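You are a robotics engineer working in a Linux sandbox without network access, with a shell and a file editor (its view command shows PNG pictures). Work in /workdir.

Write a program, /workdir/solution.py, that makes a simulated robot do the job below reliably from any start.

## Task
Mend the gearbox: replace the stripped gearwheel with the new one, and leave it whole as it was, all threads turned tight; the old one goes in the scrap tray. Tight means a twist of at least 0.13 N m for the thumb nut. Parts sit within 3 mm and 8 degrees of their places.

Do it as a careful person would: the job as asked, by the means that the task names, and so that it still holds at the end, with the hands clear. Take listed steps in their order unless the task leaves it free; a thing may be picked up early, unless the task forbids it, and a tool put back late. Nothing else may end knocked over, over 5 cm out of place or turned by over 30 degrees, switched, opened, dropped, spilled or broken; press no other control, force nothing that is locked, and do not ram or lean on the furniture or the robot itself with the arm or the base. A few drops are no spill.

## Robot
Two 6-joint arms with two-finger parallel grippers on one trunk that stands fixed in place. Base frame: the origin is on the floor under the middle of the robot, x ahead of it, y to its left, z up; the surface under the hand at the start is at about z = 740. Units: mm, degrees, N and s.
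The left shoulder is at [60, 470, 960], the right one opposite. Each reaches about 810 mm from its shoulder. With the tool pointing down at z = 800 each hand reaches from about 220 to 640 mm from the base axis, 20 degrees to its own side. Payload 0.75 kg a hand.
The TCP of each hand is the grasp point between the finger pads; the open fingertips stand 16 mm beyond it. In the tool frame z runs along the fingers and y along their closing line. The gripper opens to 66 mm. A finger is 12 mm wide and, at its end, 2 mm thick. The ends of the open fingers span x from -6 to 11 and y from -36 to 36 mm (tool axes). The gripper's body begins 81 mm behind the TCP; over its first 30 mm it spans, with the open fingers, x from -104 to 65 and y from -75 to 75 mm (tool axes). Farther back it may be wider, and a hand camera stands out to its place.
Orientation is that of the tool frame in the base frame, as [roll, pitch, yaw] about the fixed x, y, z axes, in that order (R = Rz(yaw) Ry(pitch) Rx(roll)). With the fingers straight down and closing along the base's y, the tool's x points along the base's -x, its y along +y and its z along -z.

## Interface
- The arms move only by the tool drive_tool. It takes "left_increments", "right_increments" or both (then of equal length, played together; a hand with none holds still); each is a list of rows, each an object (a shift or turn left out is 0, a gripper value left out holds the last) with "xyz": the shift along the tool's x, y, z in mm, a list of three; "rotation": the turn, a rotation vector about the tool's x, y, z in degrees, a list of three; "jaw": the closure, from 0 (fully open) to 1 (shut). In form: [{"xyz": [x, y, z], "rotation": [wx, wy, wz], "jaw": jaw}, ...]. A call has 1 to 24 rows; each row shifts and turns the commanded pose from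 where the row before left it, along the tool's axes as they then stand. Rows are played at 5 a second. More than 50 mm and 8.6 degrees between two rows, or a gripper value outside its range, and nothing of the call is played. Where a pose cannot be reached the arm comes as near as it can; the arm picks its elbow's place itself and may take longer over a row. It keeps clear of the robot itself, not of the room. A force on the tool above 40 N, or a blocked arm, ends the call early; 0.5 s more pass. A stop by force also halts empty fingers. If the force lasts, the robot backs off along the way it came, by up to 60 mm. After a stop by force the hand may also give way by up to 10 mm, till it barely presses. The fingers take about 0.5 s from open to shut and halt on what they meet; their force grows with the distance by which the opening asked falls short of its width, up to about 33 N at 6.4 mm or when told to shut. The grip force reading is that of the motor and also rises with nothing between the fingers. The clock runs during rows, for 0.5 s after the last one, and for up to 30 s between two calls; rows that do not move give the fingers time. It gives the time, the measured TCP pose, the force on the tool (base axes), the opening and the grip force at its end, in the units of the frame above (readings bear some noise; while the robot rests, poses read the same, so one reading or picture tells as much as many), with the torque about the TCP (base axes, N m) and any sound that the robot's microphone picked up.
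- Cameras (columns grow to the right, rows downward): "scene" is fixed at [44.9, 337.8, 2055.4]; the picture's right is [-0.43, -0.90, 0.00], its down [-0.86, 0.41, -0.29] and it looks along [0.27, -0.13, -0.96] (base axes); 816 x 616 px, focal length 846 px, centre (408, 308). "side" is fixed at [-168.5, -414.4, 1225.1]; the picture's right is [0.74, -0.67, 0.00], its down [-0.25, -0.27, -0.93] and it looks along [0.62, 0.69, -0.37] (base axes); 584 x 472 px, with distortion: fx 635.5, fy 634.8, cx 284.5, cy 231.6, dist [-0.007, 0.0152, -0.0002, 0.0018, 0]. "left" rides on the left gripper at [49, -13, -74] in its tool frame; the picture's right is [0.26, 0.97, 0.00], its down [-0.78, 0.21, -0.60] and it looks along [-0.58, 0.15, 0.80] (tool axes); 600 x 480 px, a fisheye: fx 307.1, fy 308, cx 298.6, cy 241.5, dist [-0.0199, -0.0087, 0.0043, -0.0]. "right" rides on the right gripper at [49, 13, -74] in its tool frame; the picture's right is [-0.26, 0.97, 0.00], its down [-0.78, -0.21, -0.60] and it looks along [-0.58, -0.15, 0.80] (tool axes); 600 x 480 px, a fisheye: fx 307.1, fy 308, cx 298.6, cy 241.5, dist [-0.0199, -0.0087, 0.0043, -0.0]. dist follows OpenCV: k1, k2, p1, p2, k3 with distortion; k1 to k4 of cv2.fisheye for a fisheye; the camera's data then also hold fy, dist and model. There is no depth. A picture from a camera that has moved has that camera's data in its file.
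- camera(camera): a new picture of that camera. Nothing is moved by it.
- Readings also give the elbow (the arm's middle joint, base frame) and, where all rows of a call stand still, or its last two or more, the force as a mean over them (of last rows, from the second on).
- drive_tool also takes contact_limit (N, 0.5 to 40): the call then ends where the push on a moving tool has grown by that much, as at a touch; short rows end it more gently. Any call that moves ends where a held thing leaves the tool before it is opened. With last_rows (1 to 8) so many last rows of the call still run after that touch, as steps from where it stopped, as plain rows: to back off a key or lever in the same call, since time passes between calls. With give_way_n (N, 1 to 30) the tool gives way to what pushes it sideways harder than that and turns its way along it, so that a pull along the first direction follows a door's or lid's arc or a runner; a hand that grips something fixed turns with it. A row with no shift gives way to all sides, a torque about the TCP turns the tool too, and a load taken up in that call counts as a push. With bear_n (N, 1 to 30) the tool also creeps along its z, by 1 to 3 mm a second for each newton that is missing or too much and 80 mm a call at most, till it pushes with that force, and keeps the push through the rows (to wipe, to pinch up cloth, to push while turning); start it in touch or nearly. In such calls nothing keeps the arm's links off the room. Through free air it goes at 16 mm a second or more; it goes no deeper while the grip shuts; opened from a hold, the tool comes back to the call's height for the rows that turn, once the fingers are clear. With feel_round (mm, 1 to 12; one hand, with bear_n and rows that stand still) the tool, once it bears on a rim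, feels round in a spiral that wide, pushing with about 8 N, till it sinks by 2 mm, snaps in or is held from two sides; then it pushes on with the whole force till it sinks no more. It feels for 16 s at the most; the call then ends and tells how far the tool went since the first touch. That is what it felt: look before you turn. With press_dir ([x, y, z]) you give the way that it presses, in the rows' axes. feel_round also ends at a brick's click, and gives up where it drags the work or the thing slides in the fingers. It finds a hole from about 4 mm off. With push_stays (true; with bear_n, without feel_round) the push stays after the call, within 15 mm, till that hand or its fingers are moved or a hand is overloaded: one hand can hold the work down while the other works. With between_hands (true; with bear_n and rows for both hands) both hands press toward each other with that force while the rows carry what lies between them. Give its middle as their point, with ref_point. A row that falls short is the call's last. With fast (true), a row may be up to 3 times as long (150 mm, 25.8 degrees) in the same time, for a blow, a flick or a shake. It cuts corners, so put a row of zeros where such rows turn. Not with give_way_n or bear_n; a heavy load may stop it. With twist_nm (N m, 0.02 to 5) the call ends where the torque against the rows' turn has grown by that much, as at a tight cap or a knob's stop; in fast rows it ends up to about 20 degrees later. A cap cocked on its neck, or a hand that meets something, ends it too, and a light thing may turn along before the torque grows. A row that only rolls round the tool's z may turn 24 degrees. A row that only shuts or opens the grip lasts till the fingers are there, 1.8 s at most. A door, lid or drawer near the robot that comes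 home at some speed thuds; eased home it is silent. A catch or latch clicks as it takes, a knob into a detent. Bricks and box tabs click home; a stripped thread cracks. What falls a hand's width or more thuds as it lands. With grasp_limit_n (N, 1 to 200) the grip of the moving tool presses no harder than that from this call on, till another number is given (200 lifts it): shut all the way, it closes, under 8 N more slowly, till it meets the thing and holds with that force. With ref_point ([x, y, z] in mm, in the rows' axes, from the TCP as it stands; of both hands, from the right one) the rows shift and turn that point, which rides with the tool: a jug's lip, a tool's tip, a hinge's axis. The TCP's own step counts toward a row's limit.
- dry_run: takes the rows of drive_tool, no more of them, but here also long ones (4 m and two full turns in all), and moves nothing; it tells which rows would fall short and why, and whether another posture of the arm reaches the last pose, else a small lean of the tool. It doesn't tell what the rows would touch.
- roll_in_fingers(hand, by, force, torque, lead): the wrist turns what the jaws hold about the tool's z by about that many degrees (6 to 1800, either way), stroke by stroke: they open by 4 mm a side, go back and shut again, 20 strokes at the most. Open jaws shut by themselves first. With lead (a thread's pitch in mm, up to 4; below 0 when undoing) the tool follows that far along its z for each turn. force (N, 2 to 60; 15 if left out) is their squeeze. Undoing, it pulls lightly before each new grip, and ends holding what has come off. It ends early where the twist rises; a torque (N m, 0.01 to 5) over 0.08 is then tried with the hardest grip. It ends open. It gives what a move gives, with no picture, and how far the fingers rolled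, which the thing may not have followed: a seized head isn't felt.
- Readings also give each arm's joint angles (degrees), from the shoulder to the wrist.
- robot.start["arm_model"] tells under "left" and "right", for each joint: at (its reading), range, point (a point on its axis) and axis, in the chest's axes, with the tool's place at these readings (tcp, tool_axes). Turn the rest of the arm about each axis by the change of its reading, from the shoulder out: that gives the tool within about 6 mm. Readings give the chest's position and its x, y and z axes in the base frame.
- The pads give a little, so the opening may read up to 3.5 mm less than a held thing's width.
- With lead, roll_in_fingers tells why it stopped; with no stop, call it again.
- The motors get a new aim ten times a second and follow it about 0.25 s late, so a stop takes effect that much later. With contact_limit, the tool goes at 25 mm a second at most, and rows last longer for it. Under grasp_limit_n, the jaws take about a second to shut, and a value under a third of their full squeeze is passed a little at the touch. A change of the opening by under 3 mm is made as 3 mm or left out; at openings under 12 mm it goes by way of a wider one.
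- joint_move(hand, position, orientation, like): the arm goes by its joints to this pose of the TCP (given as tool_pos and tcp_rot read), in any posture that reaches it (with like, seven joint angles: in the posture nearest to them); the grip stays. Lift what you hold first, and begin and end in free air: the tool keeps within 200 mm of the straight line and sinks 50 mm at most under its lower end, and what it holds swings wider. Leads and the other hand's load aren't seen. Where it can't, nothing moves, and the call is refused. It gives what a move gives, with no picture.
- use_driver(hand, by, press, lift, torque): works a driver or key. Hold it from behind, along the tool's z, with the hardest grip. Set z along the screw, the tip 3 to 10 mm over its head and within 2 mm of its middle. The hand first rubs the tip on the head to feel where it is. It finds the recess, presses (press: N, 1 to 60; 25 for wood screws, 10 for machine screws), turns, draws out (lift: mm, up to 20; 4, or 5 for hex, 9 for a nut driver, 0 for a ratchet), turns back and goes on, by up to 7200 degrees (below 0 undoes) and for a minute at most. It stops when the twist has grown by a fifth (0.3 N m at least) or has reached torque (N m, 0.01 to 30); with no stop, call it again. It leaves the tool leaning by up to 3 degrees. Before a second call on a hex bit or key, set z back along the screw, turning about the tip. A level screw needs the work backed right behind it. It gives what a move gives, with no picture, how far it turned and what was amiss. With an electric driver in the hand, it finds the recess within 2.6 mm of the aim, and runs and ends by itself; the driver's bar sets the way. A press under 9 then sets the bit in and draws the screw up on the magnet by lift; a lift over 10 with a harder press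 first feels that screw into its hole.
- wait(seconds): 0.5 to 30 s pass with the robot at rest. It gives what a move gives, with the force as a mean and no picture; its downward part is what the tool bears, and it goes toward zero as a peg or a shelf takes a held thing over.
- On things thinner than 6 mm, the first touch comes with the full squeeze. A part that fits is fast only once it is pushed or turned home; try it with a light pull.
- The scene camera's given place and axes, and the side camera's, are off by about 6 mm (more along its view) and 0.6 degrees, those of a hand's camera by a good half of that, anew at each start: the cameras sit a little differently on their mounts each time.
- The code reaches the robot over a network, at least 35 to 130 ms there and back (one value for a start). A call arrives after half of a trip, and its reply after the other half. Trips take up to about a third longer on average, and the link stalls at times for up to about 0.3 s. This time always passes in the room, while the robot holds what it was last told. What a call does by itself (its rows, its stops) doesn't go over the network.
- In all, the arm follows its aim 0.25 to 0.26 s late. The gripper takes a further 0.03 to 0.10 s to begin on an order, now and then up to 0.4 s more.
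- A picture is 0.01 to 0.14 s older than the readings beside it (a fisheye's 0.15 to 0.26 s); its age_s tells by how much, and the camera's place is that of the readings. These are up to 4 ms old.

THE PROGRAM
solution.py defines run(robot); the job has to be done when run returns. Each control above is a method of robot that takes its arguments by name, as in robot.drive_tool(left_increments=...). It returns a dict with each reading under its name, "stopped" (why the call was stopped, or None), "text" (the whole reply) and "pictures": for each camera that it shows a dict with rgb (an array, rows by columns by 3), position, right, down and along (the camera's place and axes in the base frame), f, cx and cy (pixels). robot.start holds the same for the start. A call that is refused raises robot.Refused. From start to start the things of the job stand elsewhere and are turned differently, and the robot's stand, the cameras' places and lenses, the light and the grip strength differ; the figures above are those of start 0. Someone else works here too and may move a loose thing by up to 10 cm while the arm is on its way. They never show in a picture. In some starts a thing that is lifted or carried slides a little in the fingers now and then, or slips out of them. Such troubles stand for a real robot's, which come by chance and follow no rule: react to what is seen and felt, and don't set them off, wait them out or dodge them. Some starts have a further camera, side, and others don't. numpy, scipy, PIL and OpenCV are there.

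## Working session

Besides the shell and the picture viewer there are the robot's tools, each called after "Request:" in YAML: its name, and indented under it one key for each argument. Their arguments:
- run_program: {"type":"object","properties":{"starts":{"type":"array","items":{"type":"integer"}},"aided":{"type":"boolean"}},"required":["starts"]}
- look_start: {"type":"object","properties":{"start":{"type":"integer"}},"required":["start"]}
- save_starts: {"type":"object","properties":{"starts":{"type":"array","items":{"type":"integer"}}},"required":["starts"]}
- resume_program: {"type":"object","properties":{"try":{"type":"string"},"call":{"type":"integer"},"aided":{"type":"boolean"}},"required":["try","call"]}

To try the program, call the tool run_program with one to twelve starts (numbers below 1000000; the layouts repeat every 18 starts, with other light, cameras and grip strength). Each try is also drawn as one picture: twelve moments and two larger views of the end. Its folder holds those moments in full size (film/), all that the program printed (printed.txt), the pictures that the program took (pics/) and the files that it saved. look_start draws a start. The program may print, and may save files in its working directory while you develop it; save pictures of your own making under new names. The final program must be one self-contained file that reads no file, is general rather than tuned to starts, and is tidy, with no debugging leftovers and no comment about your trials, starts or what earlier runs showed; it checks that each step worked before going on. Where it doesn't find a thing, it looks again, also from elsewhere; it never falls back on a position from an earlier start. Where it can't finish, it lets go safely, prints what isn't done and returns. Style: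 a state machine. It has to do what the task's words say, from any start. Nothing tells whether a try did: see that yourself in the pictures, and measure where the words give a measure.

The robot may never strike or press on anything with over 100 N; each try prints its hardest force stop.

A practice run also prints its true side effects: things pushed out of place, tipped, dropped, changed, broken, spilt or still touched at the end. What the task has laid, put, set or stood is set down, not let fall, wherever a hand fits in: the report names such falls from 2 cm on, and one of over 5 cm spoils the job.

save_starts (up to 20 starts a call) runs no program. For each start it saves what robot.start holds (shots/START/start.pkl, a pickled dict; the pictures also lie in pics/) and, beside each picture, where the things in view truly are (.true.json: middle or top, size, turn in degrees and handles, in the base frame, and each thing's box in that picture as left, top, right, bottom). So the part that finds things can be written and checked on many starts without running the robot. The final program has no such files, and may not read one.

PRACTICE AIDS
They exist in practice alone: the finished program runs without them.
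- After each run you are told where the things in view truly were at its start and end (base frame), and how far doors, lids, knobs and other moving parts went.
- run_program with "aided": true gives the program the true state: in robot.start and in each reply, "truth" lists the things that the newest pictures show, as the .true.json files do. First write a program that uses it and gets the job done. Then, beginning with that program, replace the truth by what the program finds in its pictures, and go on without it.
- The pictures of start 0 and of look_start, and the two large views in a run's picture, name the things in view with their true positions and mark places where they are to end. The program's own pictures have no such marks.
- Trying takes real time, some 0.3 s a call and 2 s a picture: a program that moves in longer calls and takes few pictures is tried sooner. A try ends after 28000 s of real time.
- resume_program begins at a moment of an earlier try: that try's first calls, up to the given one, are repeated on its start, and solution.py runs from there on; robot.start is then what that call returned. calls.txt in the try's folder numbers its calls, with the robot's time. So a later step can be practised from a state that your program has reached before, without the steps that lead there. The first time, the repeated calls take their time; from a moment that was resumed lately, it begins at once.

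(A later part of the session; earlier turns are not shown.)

Request:
run_program:
  starts: [223,224,225,226,227,228,229,230,231,232,233,234]

```text
start 223: the program ran to its end; ended at 1046 s after 688 calls; force stops 0; side effects: none; picture: runs/078_start223/film.png
truly, at the start (base frame, mm): gearbox bed middle [347.0, 99.0, 799.0], turned -55.0 degrees; idler gear middle [337.0, 113.0, 809.0], turned -55.0 degrees; gearwheel middle [501.0, 230.0, 757.0], turned -21.0 degrees; bearing bar middle [347.0, 99.0, 831.0], turned -55.0 degrees; thumb nut middle [311.0, 149.0, 843.0], turned -55.0 degrees; thumb nut middle [383.0, 48.0, 843.0], turned -55.0 degrees; stripped gearwheel middle [357.0, 85.0, 817.0], turned -55.0 degrees; scrap top [341.0, -84.0, 753.0], turned 92.0 degrees; scrap tray middle [341.0, -84.0, 760.0], turned 92.0 degrees; gearbox work board middle [352.0, 70.0, 744.0], turned -101.0 degrees
truly, at the end (base frame, mm): gearbox bed middle [348.0, 103.0, 799.0], turned -55.0 degrees; idler gear middle [338.0, 117.0, 809.0], turned -55.0 degrees; gearwheel middle [357.0, 89.0, 817.0], turned 31.0 degrees; bearing bar middle [348.0, 103.0, 831.0], turned -55.0 degrees; thumb nut middle [312.0, 154.0, 843.0], turned 46.0 degrees; thumb nut middle [383.0, 52.0, 843.0], turned -55.0 degrees; stripped gearwheel middle [335.0, -80.0, 761.0], turned -62.0 degrees; scrap top [339.0, -87.0, 753.0], turned 93.0 degrees; blue club t-shirt middle [464.0, -465.0, 775.0], its own corners (two of the hem, then the upper outer ends) [[489.0, -525.0, 741.0], [441.0, -474.0, 741.0], [475.0, -359.0, 741.0], [503.0, -440.0, 741.0]], the middle of its top edge [486.0, -449.0, 817.0], 17% lying open; tape measure middle [650.0, 554.0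, 773.0], turned -115.0 degrees
While screwing the thumb nuts tight: the gearbox is not where it was.
The gearbox is mended, its nuts tightened to 0.26 and 0.22 N m; the stripped gearwheel is in the scrap tray.

start 224: the program ran to its end; ended at 1165 s after 707 calls; force stops 0; side effects: none; picture: runs/078_start224/film.png
truly, at the start (base frame, mm): gearbox bed middle [427.0, 67.0, 799.0], turned -89.0 degrees; idler gear middle [427.0, 84.0, 809.0], turned -89.0 degrees; gearwheel middle [412.0, 219.0, 757.0], turned -49.0 degrees; bearing bar middle [427.0, 67.0, 831.0], turned -89.0 degrees; thumb nut middle [426.0, 129.0, 843.0], turned -89.0 degrees; thumb nut middle [429.0, 5.0, 843.0], turned -89.0 degrees; stripped gearwheel middle [428.0, 50.0, 817.0], turned -89.0 degrees; scrap top [472.0, -93.0, 753.0], turned 166.0 degrees; scrap tray middle [472.0, -93.0, 760.0], turned 166.0 degrees; gearbox work board middle [430.0, 40.0, 744.0], turned -92.0 degrees; blue club t-shirt middle [514.0, -415.0, 775.0], its own corners (two of the hem, then the upper outer ends) [[538.0, -475.0, 741.0], [491.0, -424.0, 741.0], [525.0, -309.0, 741.0], [553.0, -390.0, 741.0]], the middle of its top edge [536.0, -399.0, 817.0], 17% lying open; gearbox leaflet middle [722.0, 84.0, 873.0], turned -83.0 degrees
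truly, at the end (base frame, mm): gearbox bed middle [424.0, 68.0, 799.0], turned -88.0 degrees; idler gear middle [424.0, 85.0, 809.0], turned -88.0 degrees; gearwheel middle [425.0, 51.0, 817.0], turned 124.0 degrees; bearing bar middle [424.0, 68.0, 831.0], turned -88.0 degrees; thumb nut middle [423.0, 130.0, 843.0], turned 173.0 degrees; thumb nut middle [426.0, 6.0, 843.0], turned 170.0 degrees; stripped gearwheel middle [475.0, -96.0, 761.0], turned -154.0 degrees; scrap top [473.0, -93.0, 753.0], turned 166.0 degrees; blue club t-shirt middle [514.0, -415.0, 775.0], its own corners (two of the hem, then the upper outer ends) [[538.0, -475.0, 741.0], [491.0, -424.0, 741.0], [525.0, -309.0, 741.0], [553.0, -390.0, 741.0]], the middle of its top edge [536.0, -399.0, 817.0], 17% lying open
The gearbox is mended, its nuts tightened to 0.26 and 0.22 N m; the stripped gearwheel is in the scrap tray.

start 225: the program ran to its end; ended at 1018 s after 647 calls; force stops 0; side effects: none; picture: runs/078_start225/film.png
truly, at the start (base frame, mm): gearbox bed middle [402.0, 69.0, 799.0], turned -81.0 degrees; idler gear middle [400.0, 86.0, 809.0], turned -81.0 degrees; gearwheel middle [550.0, 230.0, 757.0], turned 35.0 degrees; bearing bar middle [402.0, 69.0, 831.0], turned -81.0 degrees; thumb nut middle [393.0, 130.0, 843.0], turned -81.0 degrees; thumb nut middle [411.0, 8.0, 843.0], turned -81.0 degrees; stripped gearwheel middle [405.0, 52.0, 817.0], turned -81.0 degrees; scrap top [457.0, -85.0, 753.0], turned -96.0 degrees; scrap tray middle [457.0, -85.0, 760.0], turned -96.0 degrees; gearbox work board middle [434.0, 87.0, 744.0], turned -96.0 degrees; gearbox leaflet middle [724.0, 117.0, 873.0], turned -82.0 degrees; blue club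 t-shirt middle [514.0, -415.0, 775.0], its own corners (two of the hem, then the upper outer ends) [[539.0, -474.0, 741.0], [491.0, -424.0, 741.0], [525.0, -309.0, 741.0], [553.0, -390.0, 741.0]], the middle of its top edge [536.0, -399.0, 817.0], 17% lying open
truly, at the end (base frame, mm): gearbox bed middle [398.0, 70.0, 799.0], turned -81.0 degrees; idler gear middle [396.0, 87.0, 809.0], turned -82.0 degrees; gearwheel middle [401.0, 54.0, 817.0], turned 67.0 degrees; bearing bar middle [398.0, 71.0, 831.0], turned -81.0 degrees; thumb nut middle [389.0, 132.0, 843.0], turned 165.0 degrees; thumb nut middle [407.0, 9.0, 843.0], turned 86.0 degrees; stripped gearwheel middle [457.0, -86.0, 761.0], turned -125.0 degrees; scrap top [457.0, -85.0, 753.0], turned -96.0 degrees; blue club t-shirt middle [514.0, -415.0, 775.0], its own corners (two of the hem, then the upper outer ends) [[539.0, -474.0, 741.0], [491.0, -424.0, 741.0], [525.0, -309.0, 741.0], [553.0, -390.0, 741.0]], the middle of its top edge [536.0, -399.0, 817.0], 17% lying open
The gearbox is mended, its nuts tightened to 0.20 and 0.23 N m; the stripped gearwheel is in the scrap tray.

start 226: the program ran to its end; ended at 1082 s after 642 calls; force stops 0; side effects: none; picture: runs/078_start226/film.png
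truly, at the start (base frame, mm): gearbox bed middle [412.0, 81.0, 799.0], turned -68.0 degrees; idler gear middle [406.0, 96.0, 809.0], turned -68.0 degrees; gearwheel middle [543.0, 60.0, 757.0], turned -173.0 degrees; bearing bar middle [412.0, 81.0, 831.0], turned -68.0 degrees; thumb nut middle [389.0, 138.0, 843.0], turned -68.0 degrees; thumb nut middle [435.0, 23.0, 843.0], turned -68.0 degrees; stripped gearwheel middle [419.0, 65.0, 817.0], turned -68.0 degrees; scrap top [448.0, -94.0, 753.0], turned 33.0 degrees; scrap tray middle [448.0, -94.0, 760.0], turned 33.0 degrees; gearbox work board middle [431.0, 48.0, 744.0], turned -95.0 degrees
truly, at the end (base frame, mm): gearbox bed middle [410.0, 85.0, 799.0], turned -68.0 degrees; idler gear middle [404.0, 101.0, 809.0], turned -68.0 degrees; gearwheel middle [416.0, 69.0, 817.0], turned -166.0 degrees; bearing bar middle [410.0, 85.0, 831.0], turned -69.0 degrees; thumb nut middle [387.0, 143.0, 843.0], turned -162.0 degrees; thumb nut middle [433.0, 28.0, 843.0], turned 171.0 degrees; stripped gearwheel middle [449.0, -97.0, 761.0], turned -133.0 degrees; scrap top [448.0, -94.0, 753.0], turned 33.0 degrees; blue club t-shirt middle [514.0, -415.0, 775.0], its own corners (two of the hem, then the upper outer ends) [[539.0, -474.0, 741.0], [491.0, -424.0, 741.0], [525.0, -309.0, 741.0], [553.0, -390.0, 741.0]], the middle of its top edge [536.0, -399.0, 817.0], 17% lying open
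The gearbox is mended, its nuts tightened to 0.25 and 0.24 N m; the stripped gearwheel is in the scrap tray.

start 227: the program ran to its end; ended at 1041 s after 669 calls; force stops 0; side effects: none; picture: runs/078_start227/film.png
truly, at the start (base frame, mm): gearbox bed middle [407.0, 74.0, 799.0], turned -104.0 degrees; idler gear middle [411.0, 91.0, 809.0], turned -104.0 degrees; gearwheel middle [510.0, 122.0, 757.0], turned -79.0 degrees; bearing bar middle [406.0, 74.0, 831.0], turned -104.0 degrees; thumb nut middle [422.0, 134.0, 843.0], turned -104.0 degrees; thumb nut middle [391.0, 14.0, 843.0], turned -104.0 degrees; stripped gearwheel middle [402.0, 58.0, 817.0], turned -104.0 degrees; scrap top [459.0, -111.0, 753.0], turned -93.0 degrees; scrap tray middle [459.0, -111.0, 760.0], turned -93.0 degrees; gearbox work board middle [428.0, 59.0, 744.0], turned -93.0 degrees
truly, at the end (base frame, mm): gearbox bed middle [398.0, 76.0, 799.0], turned -104.0 degrees; idler gear middle [402.0, 93.0, 809.0], turned -105.0 degrees; gearwheel middle [394.0, 59.0, 817.0], turned -78.0 degrees; bearing bar middle [398.0, 76.0, 831.0], turned -104.0 degrees; thumb nut middle [413.0, 136.0, 843.0], turned 133.0 degrees; thumb nut middle [383.0, 16.0, 843.0], turned 125.0 degrees; stripped gearwheel middle [456.0, -108.0, 761.0], turned -122.0 degrees; scrap top [459.0, -109.0, 753.0], turned -93.0 degrees; blue club t-shirt middle [514.0, -415.0, 775.0], its own corners (two of the hem, then the upper outer ends) [[538.0, -475.0, 741.0], [491.0, -424.0, 741.0], [525.0, -309.0, 741.0], [553.0, -390.0, 741.0]], the middle of its top edge [536.0, -399.0, 817.0], 17% lying open
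The gearbox is mended, its nuts tightened to 0.24 and 0.23 N m; the stripped gearwheel is in the scrap tray.

start 228: the program ran to its end; ended at 1185 s after 768 calls; force stops 0; side effects: none; picture: runs/078_start228/film.png
truly, at the start (base frame, mm): gearbox bed middle [384.0, 77.0, 799.0], turned -83.0 degrees; idler gear middle [382.0, 94.0, 809.0], turned -83.0 degrees; gearwheel middle [411.0, 267.0, 757.0], turned 91.0 degrees; bearing bar middle [384.0, 77.0, 831.0], turned -83.0 degrees; thumb nut middle [377.0, 139.0, 843.0], turned -83.0 degrees; thumb nut middle [392.0, 16.0, 843.0], turned -83.0 degrees; stripped gearwheel middle [386.0, 60.0, 817.0], turned -83.0 degrees; scrap top [398.0, -131.0, 753.0], turned -100.0 degrees; scrap tray middle [398.0, -131.0, 760.0], turned -100.0 degrees; gearbox work board middle [389.0, 42.0, 744.0], turned -100.0 degrees; gearbox leaflet middle [671.0, 192.0, 873.0], turned -90.0 degrees
truly, at the end (base frame, mm): gearbox bed middle [383.0, 80.0, 799.0], turned -84.0 degrees; idler gear middle [381.0, 97.0, 809.0], turned -84.0 degrees; gearwheel middle [385.0, 63.0, 817.0], turned 40.0 degrees; bearing bar middle [383.0, 80.0, 831.0], turned -84.0 degrees; thumb nut middle [376.0, 142.0, 843.0], turned -169.0 degrees; thumb nut middle [390.0, 18.0, 843.0], turned -140.0 degrees; stripped gearwheel middle [399.0, -129.0, 761.0], turned -99.0 degrees; scrap top [399.0, -131.0, 753.0], turned -100.0 degrees; blue club t-shirt middle [464.0, -415.0, 775.0], its own corners (two of the hem, then the upper outer ends) [[489.0, -475.0, 741.0], [441.0, -424.0, 741.0], [475.0, -309.0, 741.0], [503.0, -390.0, 741.0]], the middle of its top edge [486.0, -399.0, 817.0], 17% lying open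; scrap tray middle [399.0, -131.0, 760.0], turned -100.0 degrees; tape measure middle [650.0, 604.0, 773.0], turned -115.0 degrees
The gearbox is mended, its nuts tightened to 0.22 and 0.24 N m; the stripped gearwheel is in the scrap tray.

start 229: the program ran to its end; ended at 1037 s after 619 calls; force stops 0; side effects: none; picture: runs/078_start229/film.png
truly, at the start (base frame, mm): gearbox bed middle [386.0, -8.0, 799.0], turned -121.0 degrees; idler gear middle [395.0, 7.0, 809.0], turned -121.0 degrees; gearwheel middle [422.0, 205.0, 757.0], turned 141.0 degrees; bearing bar middle [386.0, -8.0, 831.0], turned -121.0 degrees; thumb nut middle [418.0, 46.0, 843.0], turned -121.0 degrees; thumb nut middle [354.0, -61.0, 843.0], turned -121.0 degrees; stripped gearwheel middle [377.0, -22.0, 817.0], turned -121.0 degrees; scrap top [395.0, -168.0, 753.0], turned 6.0 degrees; scrap tray middle [395.0, -168.0, 760.0], turned 6.0 degrees; gearbox work board middle [421.0, -19.0, 744.0], turned -91.0 degrees; blue club t-shirt middle [464.0, -465.0, 775.0], its own corners (two of the hem, then the upper outer ends) [[488.0, -525.0, 741.0], [441.0, -474.0, 741.0], [475.0, -359.0, 741.0], [503.0, -440.0, 741.0]], the middle of its top edge [486.0, -449.0, 817.0], 17% lying open; gearbox leaflet middle [684.0, 8.0, 873.0], turned -83.0 degrees
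truly, at the end (base frame, mm): gearbox bed middle [382.0, 0.0, 799.0], turned -121.0 degrees; idler gear middle [391.0, 15.0, 809.0], turned -122.0 degrees; gearwheel middle [373.0, -14.0, 817.0], turned 59.0 degrees; bearing bar middle [382.0, 1.0, 831.0], turned -121.0 degrees; thumb nut middle [414.0, 53.0, 843.0], turned -148.0 degrees; thumb nut middle [350.0, -53.0, 843.0], turned -160.0 degrees; stripped gearwheel middle [395.0, -164.0, 761.0], turned -158.0 degrees; scrap top [395.0, -169.0, 753.0], turned 6.0 degrees; blue club t-shirt middle [464.0, -465.0, 775.0], its own corners (two of the hem, then the upper outer ends) [[488.0, -525.0, 741.0], [441.0, -474.0, 741.0], [475.0, -359.0, 741.0], [503.0, -440.0, 741.0]], the middle of its top edge [486.0, -449.0, 817.0], 17% lying open; scrap tray middle [395.0, -169.0, 760.0], turned 6.0 degrees
While screwing the thumb nuts tight: the right thumb nut is not where it was.
The gearbox is mended, its nuts tightened to 0.24 and 0.25 N m; the stripped gearwheel is in the scrap tray.

start 230: the program ran to its end; ended at 915 s after 568 calls; force stops 0; side effects: none; picture: runs/078_start230/film.png
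truly, at the start (base frame, mm): gearbox bed middle [368.0, 118.0, 799.0], turned -82.0 degrees; idler gear middle [366.0, 135.0, 809.0], turned -82.0 degrees; gearwheel middle [478.0, 288.0, 757.0], turned 34.0 degrees; bearing bar middle [368.0, 118.0, 831.0], turned -82.0 degrees; thumb nut middle [360.0, 180.0, 843.0], turned -82.0 degrees; thumb nut middle [376.0, 57.0, 843.0], turned -82.0 degrees; stripped gearwheel middle [370.0, 102.0, 817.0], turned -82.0 degrees; scrap top [500.0, -20.0, 753.0], turned -113.0 degrees; gearbox work board middle [416.0, 57.0, 744.0], turned -88.0 degrees; scrap tray middle [500.0, -20.0, 760.0], turned -113.0 degrees
truly, at the end (base frame, mm): gearbox bed middle [361.0, 120.0, 799.0], turned -86.0 degrees; idler gear middle [359.0, 137.0, 809.0], turned -86.0 degrees; gearwheel middle [362.0, 103.0, 817.0], turned 35.0 degrees; bearing bar middle [361.0, 120.0, 831.0], turned -86.0 degrees; thumb nut middle [356.0, 182.0, 843.0], turned -6.0 degrees; thumb nut middle [365.0, 58.0, 843.0], turned 38.0 degrees; stripped gearwheel middle [489.0, -31.0, 761.0], turned -144.0 degrees; scrap top [501.0, -25.0, 753.0], turned -112.0 degrees; blue club t-shirt middle [564.0, -465.0, 775.0], its own corners (two of the hem, then the upper outer ends) [[589.0, -524.0, 741.0], [541.0, -474.0, 741.0], [575.0, -359.0, 741.0], [603.0, -440.0, 741.0]], the middle of its top edge [586.0, -449.0, 817.0], 17% lying open
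The gearbox is mended, its nuts tightened to 0.27 and 0.25 N m; the stripped gearwheel is in the scrap tray.

start 231: the program ran to its end; ended at 972 s after 597 calls; force stops 0; side effects: none; picture: runs/078_start231/film.png
truly, at the start (base frame, mm): gearbox bed middle [348.0, 40.0, 799.0], turned -87.0 degrees; idler gear middle [347.0, 57.0, 809.0], turned -87.0 degrees; gearwheel middle [456.0, 52.0, 757.0], turned -11.0 degrees; bearing bar middle [348.0, 40.0, 831.0], turned -87.0 degrees; thumb nut middle [345.0, 102.0, 843.0], turned -87.0 degrees; thumb nut middle [351.0, -22.0, 843.0], turned -87.0 degrees; stripped gearwheel middle [349.0, 23.0, 817.0], turned -87.0 degrees; scrap top [373.0, -165.0, 753.0], turned -99.0 degrees; scrap tray middle [373.0, -165.0, 760.0], turned -99.0 degrees; gearbox work board middle [360.0, 7.0, 744.0], turned -99.0 degrees; gearbox leaflet middle [666.0, 25.0, 873.0], turned -99.0 degrees
truly, at the end (base frame, mm): gearbox bed middle [348.0, 41.0, 799.0], turned -87.0 degrees; idler gear middle [347.0, 58.0, 809.0], turned -87.0 degrees; gearwheel middle [349.0, 24.0, 817.0], turned 5.0 degrees; bearing bar middle [348.0, 41.0, 831.0], turned -87.0 degrees; thumb nut middle [345.0, 103.0, 843.0], turned 119.0 degrees; thumb nut middle [351.0, -21.0, 843.0], turned 119.0 degrees; stripped gearwheel middle [373.0, -167.0, 761.0], turned -102.0 degrees; scrap top [374.0, -166.0, 753.0], turned -99.0 degrees; blue club t-shirt middle [464.0, -465.0, 775.0], its own corners (two of the hem, then the upper outer ends) [[488.0, -525.0, 741.0], [441.0, -474.0, 741.0], [475.0, -359.0, 741.0], [503.0, -440.0, 741.0]], the middle of its top edge [486.0, -449.0, 817.0], 17% lying open; scrap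 tray middle [374.0, -166.0, 760.0], turned -99.0 degrees; tape measure middle [650.0, 554.0, 773.0], turned -115.0 degrees
The gearbox is mended, its nuts tightened to 0.24 and 0.23 N m; the stripped gearwheel is in the scrap tray.

start 232: the program ran to its end; ended at 894 s after 533 calls; force stops 0; side effects: none; picture: runs/078_start232/film.png
truly, at the start (base frame, mm): gearbox bed middle [355.0, 87.0, 799.0], turned -70.0 degrees; idler gear middle [349.0, 103.0, 809.0], turned -70.0 degrees; gearwheel middle [410.0, 245.0, 757.0], turned 40.0 degrees; bearing bar middle [355.0, 87.0, 831.0], turned -70.0 degrees; thumb nut middle [334.0, 146.0, 843.0], turned -70.0 degrees; thumb nut middle [376.0, 29.0, 843.0], turned -70.0 degrees; stripped gearwheel middle [361.0, 71.0, 817.0], turned -70.0 degrees; scrap top [349.0, -108.0, 753.0], turned -14.0 degrees; scrap tray middle [349.0, -108.0, 760.0], turned -14.0 degrees; gearbox work board middle [325.0, 53.0, 744.0], turned -87.0 degrees; gearbox leaflet middle [662.0, 47.0, 873.0], turned -85.0 degrees; blue club t-shirt middle [464.0, -415.0, 775.0], its own corners (two of the hem, then the upper outer ends) [[488.0, -475.0, 741.0], [441.0, -424.0, 741.0], [475.0, -309.0, 741.0], [503.0, -390.0, 741.0]], the middle of its top edge [486.0, -399.0, 817.0], 17% lying open
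truly, at the end (base frame, mm): gearbox bed middle [350.0, 92.0, 799.0], turned -74.0 degrees; idler gear middle [345.0, 108.0, 809.0], turned -74.0 degrees; gearwheel middle [354.0, 75.0, 817.0], turned 152.0 degrees; bearing bar middle [349.0, 92.0, 831.0], turned -74.0 degrees; thumb nut middle [332.0, 151.0, 843.0], turned -98.0 degrees; thumb nut middle [367.0, 32.0, 843.0], turned -142.0 degrees; stripped gearwheel middle [346.0, -99.0, 761.0], turned -51.0 degrees; scrap top [349.0, -108.0, 753.0], turned -14.0 degrees; blue club t-shirt middle [464.0, -415.0, 775.0], its own corners (two of the hem, then the upper outer ends) [[488.0, -475.0, 741.0], [441.0, -424.0, 741.0], [475.0, -309.0, 741.0], [503.0, -390.0, 741.0]], the middle of its top edge [486.0, -399.0, 817.0], 17% lying open; scrap tray middle [349.0, -108.0, 760.0], turned -14.0 degrees; tape measure middle [650.0, 604.0, 773.0], turned -115.0 degrees
The gearbox is mended, its nuts tightened to 0.24 and 0.24 N m; the stripped gearwheel is in the scrap tray.

start 233: the program ran to its end; ended at 910 s after 562 calls; force stops 0; side effects: none; picture: runs/078_start233/film.png
truly, at the start (base frame, mm): gearbox bed middle [326.0, 200.0, 799.0], turned -86.0 degrees; idler gear middle [325.0, 217.0, 809.0], turned -86.0 degrees; gearwheel middle [436.0, 254.0, 757.0], turned -82.0 degrees; bearing bar middle [326.0, 200.0, 831.0], turned -86.0 degrees; thumb nut middle [322.0, 262.0, 843.0], turned -86.0 degrees; thumb nut middle [330.0, 138.0, 843.0], turned -86.0 degrees; stripped gearwheel middle [327.0, 183.0, 817.0], turned -86.0 degrees; scrap top [457.0, -46.0, 753.0], turned -12.0 degrees; scrap tray middle [457.0, -46.0, 760.0], turned -12.0 degrees; gearbox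 work board middle [395.0, 67.0, 744.0], turned -88.0 degrees; gearbox leaflet middle [684.0, 144.0, 873.0], turned -101.0 degrees; tape measure middle [650.0, 554.0, 773.0], turned -115.0 degrees
truly, at the end (base frame, mm): gearbox bed middle [323.0, 202.0, 799.0], turned -88.0 degrees; idler gear middle [322.0, 218.0, 809.0], turned -89.0 degrees; gearwheel middle [323.0, 184.0, 817.0], turned -85.0 degrees; bearing bar middle [323.0, 202.0, 831.0], turned -88.0 degrees; thumb nut middle [321.0, 263.0, 843.0], turned 142.0 degrees; thumb nut middle [324.0, 140.0, 843.0], turned 138.0 degrees; stripped gearwheel middle [450.0, -37.0, 761.0], turned -63.0 degrees; scrap top [457.0, -46.0, 753.0], turned -12.0 degrees; blue club t-shirt middle [464.0, -465.0, 775.0], its own corners (two of the hem, then the upper outer ends) [[488.0, -525.0, 741.0], [441.0, -474.0, 741.0], [475.0, -359.0, 741.0], [503.0, -440.0, 741.0]], the middle of its top edge [486.0, -449.0, 817.0], 17% lying open; tape measure middle [650.0, 554.0, 773.0], turned -115.0 degrees
The gearbox is mended, its nuts tightened to 0.26 and 0.27 N m; the stripped gearwheel is in the scrap tray.

start 234: the program ran to its end; ended at 895 s after 551 calls; force stops 0; side effects: none; picture: runs/078_start234/film.png
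truly, at the start (base frame, mm): gearbox bed middle [357.0, 122.0, 799.0], turned -65.0 degrees; idler gear middle [350.0, 137.0, 809.0], turned -65.0 degrees; gearwheel middle [414.0, 327.0, 757.0], turned 135.0 degrees; bearing bar middle [357.0, 122.0, 831.0], turned -65.0 degrees; thumb nut middle [330.0, 178.0, 843.0], turned -65.0 degrees; thumb nut middle [383.0, 66.0, 843.0], turned -65.0 degrees; stripped gearwheel middle [364.0, 106.0, 817.0], turned -65.0 degrees; scrap top [445.0, -42.0, 753.0], turned 149.0 degrees; gearbox work board middle [388.0, 107.0, 744.0], turned -81.0 degrees; scrap tray middle [445.0, -42.0, 760.0], turned 149.0 degrees; gearbox leaflet middle [704.0, 207.0, 873.0], turned -97.0 degrees
truly, at the end (base frame, mm): gearbox bed middle [356.0, 127.0, 799.0], turned -71.0 degrees; idler gear middle [350.0, 143.0, 809.0], turned -71.0 degrees; gearwheel middle [361.0, 111.0, 817.0], turned 161.0 degrees; bearing bar middle [356.0, 127.0, 831.0], turned -71.0 degrees; thumb nut middle [335.0, 185.0, 843.0], turned -172.0 degrees; thumb nut middle [376.0, 69.0, 843.0], turned -164.0 degrees; stripped gearwheel middle [437.0, -29.0, 761.0], turned -69.0 degrees; scrap top [445.0, -42.0, 753.0], turned 149.0 degrees; blue club t-shirt middle [514.0, -415.0, 775.0], its own corners (two of the hem, then the upper outer ends) [[539.0, -474.0, 741.0], [491.0, -424.0, 741.0], [525.0, -309.0, 741.0], [553.0, -390.0, 741.0]], the middle of its top edge [536.0, -399.0, 817.0], 17% lying open; gearbox work board middle [389.0, 107.0, 744.0], turned -81.0 degrees
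The gearbox is mended, its nuts tightened to 0.23 and 0.23 N m; the stripped gearwheel is in the scrap tray.
```

```bash
cd /workdir; sed -n 520,1010p solution.py
```

```text
        self.aim = self.read

    def take(self, reply):
        key = self.side + "_"
        self.reply = reply
        self.read = frame(Rotation.from_euler("xyz", reply[key + "tcp_rot"], degrees=True).as_matrix(),
                          reply[key + "tool_pos"])
        self.joints = self.solve(self.read, np.array(reply[key + "joint angles"], float)[JOINTS])
        self.opening = float(reply[key + "gripper_width"])
        self.torque = float(np.array(reply[key + "moment"]) @ -self.read[:3, 2])

    def forward(self, q):
        """The tool's pose at these joint angles, and its Jacobian."""
        M, axes, points = np.eye(4), [], []
        for axis, point, angle in zip(self.axes, self.points, q - self.zero):
            axes.append(M[:3, :3] @ axis)
            points.append(apply(M, point))
            R = turn(axis * angle)
            M = M @ frame(R, point - R @ point)
        M = M @ self.tool
        axes = np.array(axes)
        return M, np.vstack([np.radians(np.cross(axes, M[:3, 3] - np.array(points))).T, axes.T])

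    def solve(self, goal, q):
        q = np.array(q, float)
        for _ in range(40):
            M, J = self.forward(q)
            d = gap(M, goal)
            if np.abs(d).max() < 0.01:
                break
            step = np.linalg.solve(J.T @ J + 0.003 * np.eye(6), J.T @ d)
            q += step * min(1.0, 15 / np.abs(step).max())
            q[2] = max(q[2], 6.0)
        return q

    def posture(self, goal):
        """Joint readings for a true pose of the tool."""
        q = self.solve(goal, self.joints + self.offsets) - self.offsets
        q[5] = np.clip(wrap(q[5]), -ROLL_RANGE, ROLL_RANGE)
        return q

    @property
    def pose(self):
        """Where the tool truly is, as far as the pictures have told."""
        return self.forward(self.joints + self.offsets)[0]

    def correct(self, seen):
        """Sets the joints' offsets so that the tool has the height and the lean at which it was seen."""
        for _ in range(3):
            M, J = self.forward(self.joints + self.offsets)
            K = J[2:5] * OFFSET_SPREAD
            self.offsets += OFFSET_SPREAD * (K.T @ np.linalg.solve(K @ K.T, gap(M, seen)[2:5]))

    def reach(self, point):
        return norm((np.asarray(point) - self.shoulder)[:2])

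    def bearing(self, point):
        return heading(np.asarray(point) - self.shoulder)

    def span(self, pose):
        return norm(apply(pose, (0, 0, -self.hand_length)) - self.shoulder)

    def sync(self):
        """Gives the arm a fresh command where it stands, so that its aim is known."""
        aim = self.command(self.joints, 0)
        position, angles = aim[:3, 3].round(1), Rotation.from_matrix(aim[:3, :3]).as_euler("xyz", degrees=True).round(1)
        self.aim = frame(Rotation.from_euler("xyz", angles, degrees=True).as_matrix(), position)
        self.take(self.robot.joint_move(hand=self.side, position=position.tolist(), orientation=angles.tolist(),
                                        like=np.insert(self.joints, 2, 0.0).tolist()))

    def drive(self, rows, **options):
        for first in range(0, len(rows), 24):
            part = rows[first:first + 24]
            self.take(self.robot.drive_tool(**{self.side + "_increments": part}, **options))
            for row in part:
                self.aim = self.aim @ row_step(row)
            stopped = self.reply["stopped"]
            if stopped:
                self.sync()
                raise Trouble(f"the {self.side} arm was stopped: {stopped}")

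    def command(self, q, way):
        """The aim that holds the joints at q, each about to move down (way -1), up (1) or neither (0)."""
        lead = self.breakaway.mean(0) + way * np.diff(self.breakaway, axis=0)[0] / 2
        lead[1] *= max(0.5, self.reach(self.forward(q)[0][:3, 3]) / 500)
        return self.forward(q + lead)[0]

    def path(self, start, q, step):
        """Joint angles along the straight way from one posture to another."""
        A, B = self.forward(start)[0], self.forward(q)[0]
        change = q - start
        roll = (change[5] - change[0]) * self.axes[0, 2]
        swing = turn_of(B[:3, :3] @ (A[:3, :3] @ rot_z(roll)).T)
        way = B[:3, 3] - A[:3, 3]
        count = int(max(1, np.ceil(norm(way) / step), np.ceil((abs(roll) + norm(swing)) / 7)))
        postures = [start]
        for t in np.arange(1, count) / count:
            postures.append(self.solve(frame(turn(swing * t) @ A[:3, :3] @ rot_z(roll * t), A[:3, 3] + way * t),
                                       postures[-1]))
        return postures + [q]

    def go(self, q, step=30.0, opening=None, learn=True, run_up=False, start=None):
        """Leads each joint past its friction to q, then eases the command so that nothing creeps.

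        The way begins where the arm stands or, so as to keep up a pull, at the posture `start`.
        """
        before = self.joints if start is None else start
        postures = self.path(before, q, step)
        ways = np.clip(np.diff(postures, axis=0) / 0.02, -1, 1)
        aims = [self.command(p, way) for p, way in zip(postures[1:], ways)]
        if len(ways) > 1:
            aims.insert(0, self.command(before, ways[0]))
        if run_up and 0.02 < abs(q[5] - before[5]) < ROLL_RUN_UP:
            aims.insert(0, self.command(before - ROLL_RUN_UP * np.sign(q - before) * (0, 0, 0, 0, 0, 1), 0))
        aims += [aims[-1], aims[-1], self.command(q, 0)]
        rows = rows_through(self.aim, aims)
        if opening is not None:
            rows[0]["jaw"] = jaw_for(opening)
        self.drive(rows)
        if learn and np.abs(q - before)[:5].max() < 4:
            for j in np.flatnonzero(np.abs(ways[-1][:5]) == 1):
                self.breakaway[int(ways[-1][j] > 0), j] += np.clip(0.35 * (q - self.joints)[j], -0.15, 0.15)

    def move(self, goal, **options):
        self.go(self.posture(goal), **options)

    def settle(self, goal, loose=1.0, tries=6, drift=(0, 0, 0), yaw=3.0):
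        """Trims the pose with as few joints as will do, since every joint that moves lands a little off.

        Before a dip, `drift` is the dip's sideways shift for each mm of height: an error along it does no harm.
        """
        weigh = np.eye(6)
        weigh[:2, 2] = -np.asarray(drift)[:2]
        weigh /= np.append(TOLERANCE, yaw)[:, None]
        for attempt in range(tries + 1):
            d = weigh @ gap(self.pose, goal)
            if max(norm(d[:2]) / loose, abs(d[2]) / max(loose, 1), norm(d[3:5]) / 1.5, abs(d[5])) < 1.2:
                return True
            if attempt == tries:
                return False
            if np.abs(d).max() > 8:
                self.move(goal, step=10)
                continue
            J = weigh @ self.forward(self.joints + self.offsets)[1]
            choices = []
            for used in itertools.product((0, 1), repeat=6):
                K = J * used
                change = np.linalg.solve(K.T @ K + 0.05 * np.eye(6), K.T @ d)
                choices.append((norm(d - K @ change) ** 2 + norm(K * LANDING_SCATTER) ** 2, used, change))
            self.go(self.joints + min(choices[1:])[2], run_up=True)

    def drift(self, point):
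        """How a point that rides with the tool moves for each mm that the shoulder alone raises it."""
        axis = rot_z(self.axes[0, 2] * (self.joints - self.zero)[0]) @ self.axes[1]
        way = np.cross(axis, point - self.shoulder)
        return way / way[2]

    def dip(self, depth):
        """Lowers the tool with the shoulder alone, so that no other joint adds its scatter."""
        q = self.joints.copy()
        q[1] -= depth / self.forward(q)[1][2, 1]
        self.go(q, step=3.0, learn=False)

    def spin(self, angle, sink=0.0):
        """Rolls the tool about its own axis, clockwise as seen from the wrist.

        With `sink` at 1 the arm is on the point of sinking; with more it presses, by some 5 N for each 1 more.
        """
        count = int(abs(angle) / 21) + 1
        rows = rows_through(self.aim, [self.command(self.joints, np.array((0, -sink, 0, 0, 0, 0)))]) if sink else []
        self.drive(rows + [{"rotation": [0, 0, round(angle / count, 2)]}] * count + [{}])

    def felt_twist(self):
        """The torque on what the fingers have just turned.

        Its reading is noisy and the roll's lag behind its aim is not, so the readings serve to scale the lag.
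        """
        lag = self.clockwise * (self.solve(self.aim, self.joints) - self.joints)[5]
        self.roll_samples.append((lag, self.torque))
        lags, torques = np.array(self.roll_samples).T
        return lag * (lags @ torques) / (lags @ lags) - ROLL_FRICTION

    def relax(self):
        self.drive(rows_through(self.aim, [self.command(self.joints, 0)]))

    def open(self, opening):
        self.drive([{"jaw": jaw_for(opening)}, {}])

    def shut(self, force):
        self.drive([{"jaw": 1.0}, {}], grasp_limit_n=force)

    def picture(self):
        picture = Picture(self.robot.camera(camera=self.side)["pictures"][self.side])
        picture.pose = self.pose @ self.mount
        mask_fingers(picture, self.mount, self.opening)
        return picture

    def calibrate(self):
        """Measures how the camera sits on its mount, by the fingers at two openings."""
        views = []
        for opening in (30, FULL_OPENING):
            self.open(opening)
            self.drive([{}, {}])
            views.append((Picture(self.robot.camera(camera=self.side)["pictures"][self.side]), self.opening))
        self.mount, score = fit_mount(views, designed_mount(self.side))
        if score < 0.6:
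            raise Trouble(f"the {self.side} hand's camera does not make out its fingers")


# ------------------------------------------------------------------ the parts, in mm

TABLE_TOP, BOARD_TOP = 740.0, 749.0
STUD_X, STUD_TOP = 62.0, 101.0
PIN_X, PIN_TOP = 17.0, 83.5
PLATE_TOP = 48.35
GEAR_SEAT, BAR_SEAT, NUT_SEAT = 60.0, 77.0, 87.0
THREAD_LENGTH, THREAD_PITCH = 6.0, 1.0
UNSEEN = (0, 0, 0, 0)


def disc(x, y, z, radius, weight=1.0, under=False):
    return Solid(x, y, z, z, radius, (weight, 0, 0, 0), under=under)


def nut_solids(x=0.0, z=0.0):
    return [Solid(x, 0, z + 4.7, z + 13.3, 13.15, (0, 0, 0.5, 0.5)),
            disc(x, 0, z + 14, 12.35, 1.5), disc(x, 0, z + 14, 3.2, 2)]


def bar_solids(z=0.0):
    return [Solid(0, 0, z, z + 10, (72.6, 10.6), (1, 0.4, 0.6, 1))] \
        + [disc(x, 0, z + 10, 2.55) for x in (-PIN_X, PIN_X)] + [disc(x, 0, z + 10, 3.3) for x in (-STUD_X, STUD_X)]


def gear_solids(x=0.0, z=0.0, weight=1.0):
    return [Solid(x, 0, z, z + 10.2, 24.9, (weight, 0.7 * weight, 0, 0), tooth=3.1),
            Solid(x, 0, z + 10.2, z + 16, 7.75, (0.5, 0.5, 0.5, 0)), disc(x, 0, z + 16, 2.3, 2 * weight)]


# What shows of a part only once it has fallen over.
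NUT_COLLAR = Solid(0, 0, 0, 4, 6.9, (1, 0.7, 0.7, 0))
NUT_UNDERSIDE = [NUT_COLLAR, disc(0, 0, 4, 12.35, 1.5, True), disc(0, 0, 0, 3.3, 2, True)]
BAR_UNDERSIDE = [disc(hole.at[0], 0, 0, hole.half, 1, True) for hole in bar_solids()[1:]]
GEAR_UNDERSIDE = [Solid(0, 0, 0, 10.2, 24.9, (0, 0, 0.5, 0.5), tooth=3.1), disc(0, 0, 0, 2.3, 2, True)]


def gearbox_solids(gear, bar, nuts):
    """The gearbox about the middle of its foot, x toward the gearwheel; `nuts` maps a stud to its nut's rise."""
    solids = [Solid(0, 0, 0, 8.6, (78, 36), (1, 0.2, 1, 1)), Solid(0, 0, 46.7, PLATE_TOP, (71.57, 29.55), (1, 0.5, 0.5, 0)),
              Solid(-PIN_X, 0, 50, 58, 22.0, (0.3, 0, 0, 0), tooth=3.1), Solid(-PIN_X, 0, 58, 71, 11, UNSEEN),
              Solid(-46, 0, 50, 58, 7.1, (0.3, 0, 0, 0), tooth=3.1),
              Solid(PIN_X, 0, PLATE_TOP, GEAR_SEAT, 5.87, (1, 0.5, 0.5, 0.5))]
    solids += [disc(i * 64.6, j * 22.3, PLATE_TOP, 3.2, 0.3) for i in (1, -1) for j in (1, -1)]
    for x in (-STUD_X, STUD_X):
        solids.append(Solid(x, 0, PLATE_TOP, BAR_SEAT, 5.22, (1, 1, 1, 1)))
        if x in nuts:
            solids += nut_solids(x, NUT_SEAT + nuts[x])
        else:
            solids += [Solid(x, 0, BAR_SEAT, STUD_TOP - 0.7, 2.92, (1, 0, 0, 1)), disc(x, 0, STUD_TOP, 2.0)]
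    if gear:
        solids += gear_solids(PIN_X, GEAR_SEAT, 0.3)
    if bar:
        return solids + bar_solids(BAR_SEAT)[:3]
    for x in (-PIN_X, PIN_X):
        solids += [Solid(x, 0, GEAR_SEAT, PIN_TOP - 0.7, 2.3, (0, 0, 0, 1)), disc(x, 0, PIN_TOP, 1.47, 1.5)]
    return solids


# ------------------------------------------------------------------ finding things by colour and shape

EDGE_ON = 0.25  # a disc that is foreshortened to less than this would match any straight edge
BLUE, RED, YELLOW, WHITE, GLARE = (-1, 0, 1), (1, -1, 0), (0, 1, -1), (0, 0, 1), (0, 1, -0.3)


@dataclass
class Look:
    """How a thing stands out from above: its size and height, a hue (weights of log colours) and how much."""
    half: object
    top: float
    hue: tuple
    contrast: float
    cell: float
    symmetry: float = 0.0
    glossy: bool = False

    def variants(self):
        """Where a glossy thing mirrors the light, it stands out by its glare instead of its hue."""
        return [self] + [replace(self, hue=GLARE)] * self.glossy

    def probes(self):
        """Pairs of points just inside and outside the outline."""
        rim = Solid(0, 0, 0, 0, self.half).rim
        rim = rim[np.linspace(0, len(rim) - 1, 36).astype(int)]
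        outward = rim[:, [4, 3, 5]] * (1, -1, 0) * np.resize((1.3, 3.0), 36)[:, None] * self.cell
        return np.stack([rim[:, :3] - outward, rim[:, :3] + outward], 1)


BOARD_LOOK = Look((230, 120), 0, YELLOW, 0.25, 4.0, 180)
TRAY_LOOK = Look((50, 50), 20, RED, 0.4, 3.0, 90)
GEARBOX_LOOK = Look((49, 11), 87, BLUE, 0.35, 2.0, 180)
BAR_LOOK = Look((73, 11), 10, BLUE, 0.35, 2.0, 180)
NEW_GEAR_LOOK = Look(24.5, 9, WHITE, 0.3, 2.0)
OLD_GEAR_LOOK = Look(24.5, 9, YELLOW, 0.3, 2.0)
NUT_LOOK = Look(13.0, 11, YELLOW, 0.3, 1.5, glossy=True)


def log_colours(picture, pixels):
    """Log colours at an array of pixels; NaN where the picture does not show them."""
    u = pixels.astype(np.float32)
    colours = np.log(cv2.remap(picture.soft, u[..., 0], u[..., 1], cv2.INTER_LINEAR) ** 2 + 0.03)
    colours[~picture.shows(u)] = np.nan
    return colours


def level_grid(centre, cells, cell, height):
    steps = np.arange(-cells, cells + 1) * cell
    x, y = np.meshgrid(centre[0] + steps, centre[1] + steps, indexing="ij")
    return np.stack([x, y, np.full_like(x, height)], -1)


def find_shapes(picture, look, centre, radius, floor, least=0.45):
    """(score, pose) of the places within `radius` where the thing may stand, the likeliest first."""
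    probes = look.probes() / look.cell
    cells, border = int(radius / look.cell), int(np.linalg.norm(probes, axis=2).max()) + 2
    hue = log_colours(picture, picture.project(level_grid(centre, cells + border, look.cell, floor + look.top))) @ look.hue
    hue = (hue / look.contrast).astype(np.float32)
    size = 2 * cells + 1
    step = np.degrees(1.5 / border)
    yaws = np.arange(0, look.symmetry, step) if look.symmetry else np.zeros(1)
    best, best_yaw = np.zeros((size, size), np.float32), np.zeros((size, size))
    for yaw in yaws:
        score = np.zeros_like(best)
        for (i, j, _), (k, m, _) in np.round(probes @ rot_z(yaw).T).astype(int) + border:
            contrast = hue[i:i + size, j:j + size] - hue[k:k + size, m:m + size]
            score += np.clip(cv2.patchNaNs(contrast, 0.2), -0.5, 1)
        score = cv2.GaussianBlur(score / len(probes), (0, 0), 0.8)
        best_yaw[score > best] = yaw
        best = np.maximum(best, score)
    places = level_grid(centre, cells, look.cell, floor)
    peaks = (best >= cv2.dilate(best, np.ones((15, 15)))) & (best > least) \
        & (np.linalg.norm(places[..., :2] - centre[:2], axis=2) < radius)
    found = [(float(best[i, j]), frame(rot_z(best_yaw[i, j]), places[i, j])) for i, j in np.argwhere(peaks)]
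    return sorted(found, key=lambda f: -f[0])


def fallen_places(picture, look, centre, radius, floors):
    """Poses at which a part may have come to rest on one of some levels, flat or on its edge."""
    looks = look.variants()
    if look.symmetry:
        looks.append(replace(look, half=(look.half[0], 6), top=look.top + 6))
    else:
        looks.append(replace(look, half=(look.half, 8), top=look.half, symmetry=180))
    found = [(score - 0.1 * (shape is not look), raised(pose, shape.top - look.top)) for shape in looks for floor in floors
             for score, pose in find_shapes(picture, shape, centre, radius, floor, 0.45)[:5]]
    return [pose for _, pose in sorted(found, key=lambda f: -f[0])]


def stands_out(picture, look, solid, pose):
    """The share of a solid's surroundings from which it differs by the part's hue."""
    u = picture.project(apply(pose, np.vstack([solid.rim[:, :3] + (0, 0, z) for z in (solid.z0, solid.z1)])))
    hull = cv2.convexHull(u.astype(np.float32))[:, 0]
    border = np.vstack([np.linspace(a, b, int(norm(b - a)) + 1) for a, b in zip(hull, np.roll(hull, -1, 0))])
    spokes = border - border.mean(0)
    inner, outer = (log_colours(picture, border[None] + step)[0] @ look.hue
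                    for step in (-0.35 * spokes, 5 * spokes / np.linalg.norm(spokes, axis=1)[:, None]))
    contrast = (np.percentile(np.nan_to_num(inner, nan=-9), 70) - outer) / look.contrast
    return float(np.mean(np.nan_to_num(np.clip(contrast, 0, 1), nan=0.4)))


def any_way_up(picture, solids, boss, place):
    """Likely (pose, merit) pairs of a part that is seen at about this place, whichever way it is tilted.

    The two sides of a round part differ only by the `boss` on one of them, so that counts extra.
    """
    def facing(pose):
        return unit(eye - pose[:3, 3]) @ pose[:3, 2]

    middle, free = np.array((0, 0, 7.0)), (10, 10, 10, 8, 8, 5)
    point, eye = apply(place, middle), picture.pose[:3, 3]
    rough, fits = [], []
    for tilt in (0, 20, 40, 65, 90, 115, 140, 160, 180) if boss else (0, 15, 30):
        for way in np.linspace(0, 360, int(14 * np.sin(np.radians(tilt))) + 1, endpoint=False):
            R = turn(rot_z(way) @ (tilt, 0, 0)) @ place[:3, :3]
            _, start = slide(picture, solids, frame(R, point - R @ middle), 14)
            rough.append(refine(picture, solids, start, start, free, (), (5, 3.5, 2.5, 2)))
    rough.sort(key=lambda fit: -fit[1])
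    for side in (1, -1):
        for start in [pose for pose, _ in rough if side * facing(pose) > EDGE_ON][:4]:
            pose, merit = refine(picture, solids, start, start, free)
            if boss and side * (boss.z0 - middle[2]) > 0:
                merit += 0.7 * (refine(picture, [boss], pose, pose, [0.1] * 6, (), (2,))[1] - 0.25)
            if side * facing(pose) > EDGE_ON:
                fits.append((pose, merit + 0.05 * (abs(wrap(tilt_of(pose), 90)) < 8)))
    return fits


def on_narrow_side(picture, solids, place, floor):
    """Likely (pose, merit) pairs of the bar, should it stand on a narrow side with at least one end on the floor."""
    def height(R):
        return floor + np.abs(R[2, :2]) @ solids[0].half

    middle, eye, fits = np.array((0, 0, 5.0)), picture.pose[:3, 3], []
    sight = apply(place, middle) - eye
    for slope in range(-24, 25, 12):
        R = place[:3, :3] @ turn((0, slope, 0)) @ turn((90, 0, 0))
        start = frame(R, eye + sight * (height(R) - eye[2]) / sight[2] - R @ middle)
        fits.append(locate(picture, solids, start, (10, 3, 10, 2, 5, 6), (), 20))
    return [(pose, merit) for pose, merit in fits if abs(apply(pose, middle)[2] - height(pose)) < 18]


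def on_studs(picture, solids, seat):
    """Likely (pose, merit) pairs of the bar, should it hang aslant on one stud or lie on the tips of both."""
    return [locate(picture, solids, seat @ frame(turn((roll, slope, 0)), (0, 0, z)), (4, 4, 3, 8, 3, 3), (), 20)
            for roll, slope, z in ((0, 10, 14), (0, -10, 14), (0, 0, 24), (24, 0, 21), (-24, 0, 21))]


class FreeSpace:
    """A map of where the table is bare, kept up from pictures."""
    CELL = 4.0

    def __init__(self, centre):
        self.grid = level_grid(centre, 44, self.CELL, TABLE_TOP)
        self.bare = np.zeros(self.grid.shape[:2], bool)
        self.barred = np.zeros_like(self.bare)

    def update(self, picture, hiding=()):
        """Takes over what the picture shows; `hiding` lists the (solids, pose) of things in front of the table."""
        colours = log_colours(picture, picture.project(self.grid))
        unseen = np.isnan(colours[..., 0])
        for solids, pose in hiding:
            eye, points = apply(inv(pose), picture.pose[:3, 3]), apply(inv(pose), self.grid.reshape(-1, 3))
            for solid in solids:
                unseen |= solid.hides(eye, points, -6.0).reshape(unseen.shape)
        usual = np.median(colours[~unseen], axis=0)
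        colours[unseen] = usual
        colours = cv2.GaussianBlur(colours, (0, 0), 1.0)
        steep = np.abs(colours - cv2.GaussianBlur(colours, (0, 0), 1.5)).max(2) > 0.06
        odd = (np.ptp(colours - usual, axis=2) > 0.25) | (np.abs((colours - usual).mean(2)) > 1.0)
        shown = cv2.dilate(unseen.astype(np.uint8), np.ones((5, 5))) == 0
        self.bare[shown] = ~(steep | odd)[shown]

    def bar(self, point):
        self.barred |= np.linalg.norm((self.grid - point)[..., :2], axis=2) < 30

    def radii(self):
        """For each point of the grid, how far around it the table is bare."""
        free = np.pad(self.bare & ~self.barred, 1).astype(np.uint8)
        return cv2.distanceTransform(free, cv2.DIST_L2, 5)[1:-1, 1:-1] * self.CELL


# ------------------------------------------------------------------ choosing a pose for the hand

PINCH = np.array([1.0, 0.0, 12.5])  # where the pads take a thing, in tool axes
LEANS = (0, 6, 12, 18, 24, 30)
STEEP_LEANS = (-18, -30, 36, -40, 44, 50)
LEAN_RANGE = (-42, 53)  # any farther, and the gripper's body meets the table
# The tilts at which a part may be left, each with a cost. Its edge and its back are stages in turning it over.
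ON_TABLE = {tilt + side: abs(tilt) + 2 * side for tilt in range(-24, 25, 6) for side in (0, 180)} | {90: 150, -90: 150}
FLAT = {tilt + side: abs(tilt) for tilt in range(-60, 61, 6) for side in (0, 180)}
# Cross sections of a finger: z, then its extent in x and, outward from the gripping face, in y.
FINGER_SECTIONS = np.array([(-81, -30, 21, 8, 42), (-50, -26, 21, 7, 35), (-24, -17, 16, 4, 19), (16, -3, 8, 0, 3)])


def hand_points(opening):
    """Points on the fingers, the gripper's body, its camera and the wrist."""
    points = [(x, y, -81) for x in np.linspace(-104, 65, 14) for y in np.linspace(-75, 75, 13)]
    points += [(x, y, -66) for x in (35, 52, 70) for y in (-35, -12, 12, 35)]
    points += [(x, y, z) for x, z in ((-104, -120), (-104, -160), (-45, -235), (45, -160), (45, -235)) for y in (-40, 0, 40)]
    for z in np.arange(16, -81, -6):
        x0, x1, y0, y1 = (np.interp(z, FINGER_SECTIONS[:, 0], column) for column in FINGER_SECTIONS.T[1:])
        points += [(x, side * (opening / 2 + y), z) for x in (x0, (x0 + x1) / 2, x1) for y in (y0, y1) for side in (1, -1)]
    return np.array(points, float)


def clearance(points, bodies):
    return min([solid.distance(apply(inv(pose), points)).min() for solids, pose in bodies for solid in solids],
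               default=np.inf)


def leaning(yaw, lean):
    """The tool leant about its closing line, with the fingers pointing away from the camera's side."""
    return pointing_down(yaw) @ turn((0, -lean, 0))


def grasp_pose(point, yaw, lean):
    R = leaning(yaw, lean)
    return frame(R, np.asarray(point) + (0, 0, 0.1 * abs(lean)) - R @ PINCH)


def ways_down(in_hand, stances):
    """The cost and tilt of those stances to which a leaning hand can bring its load."""
```

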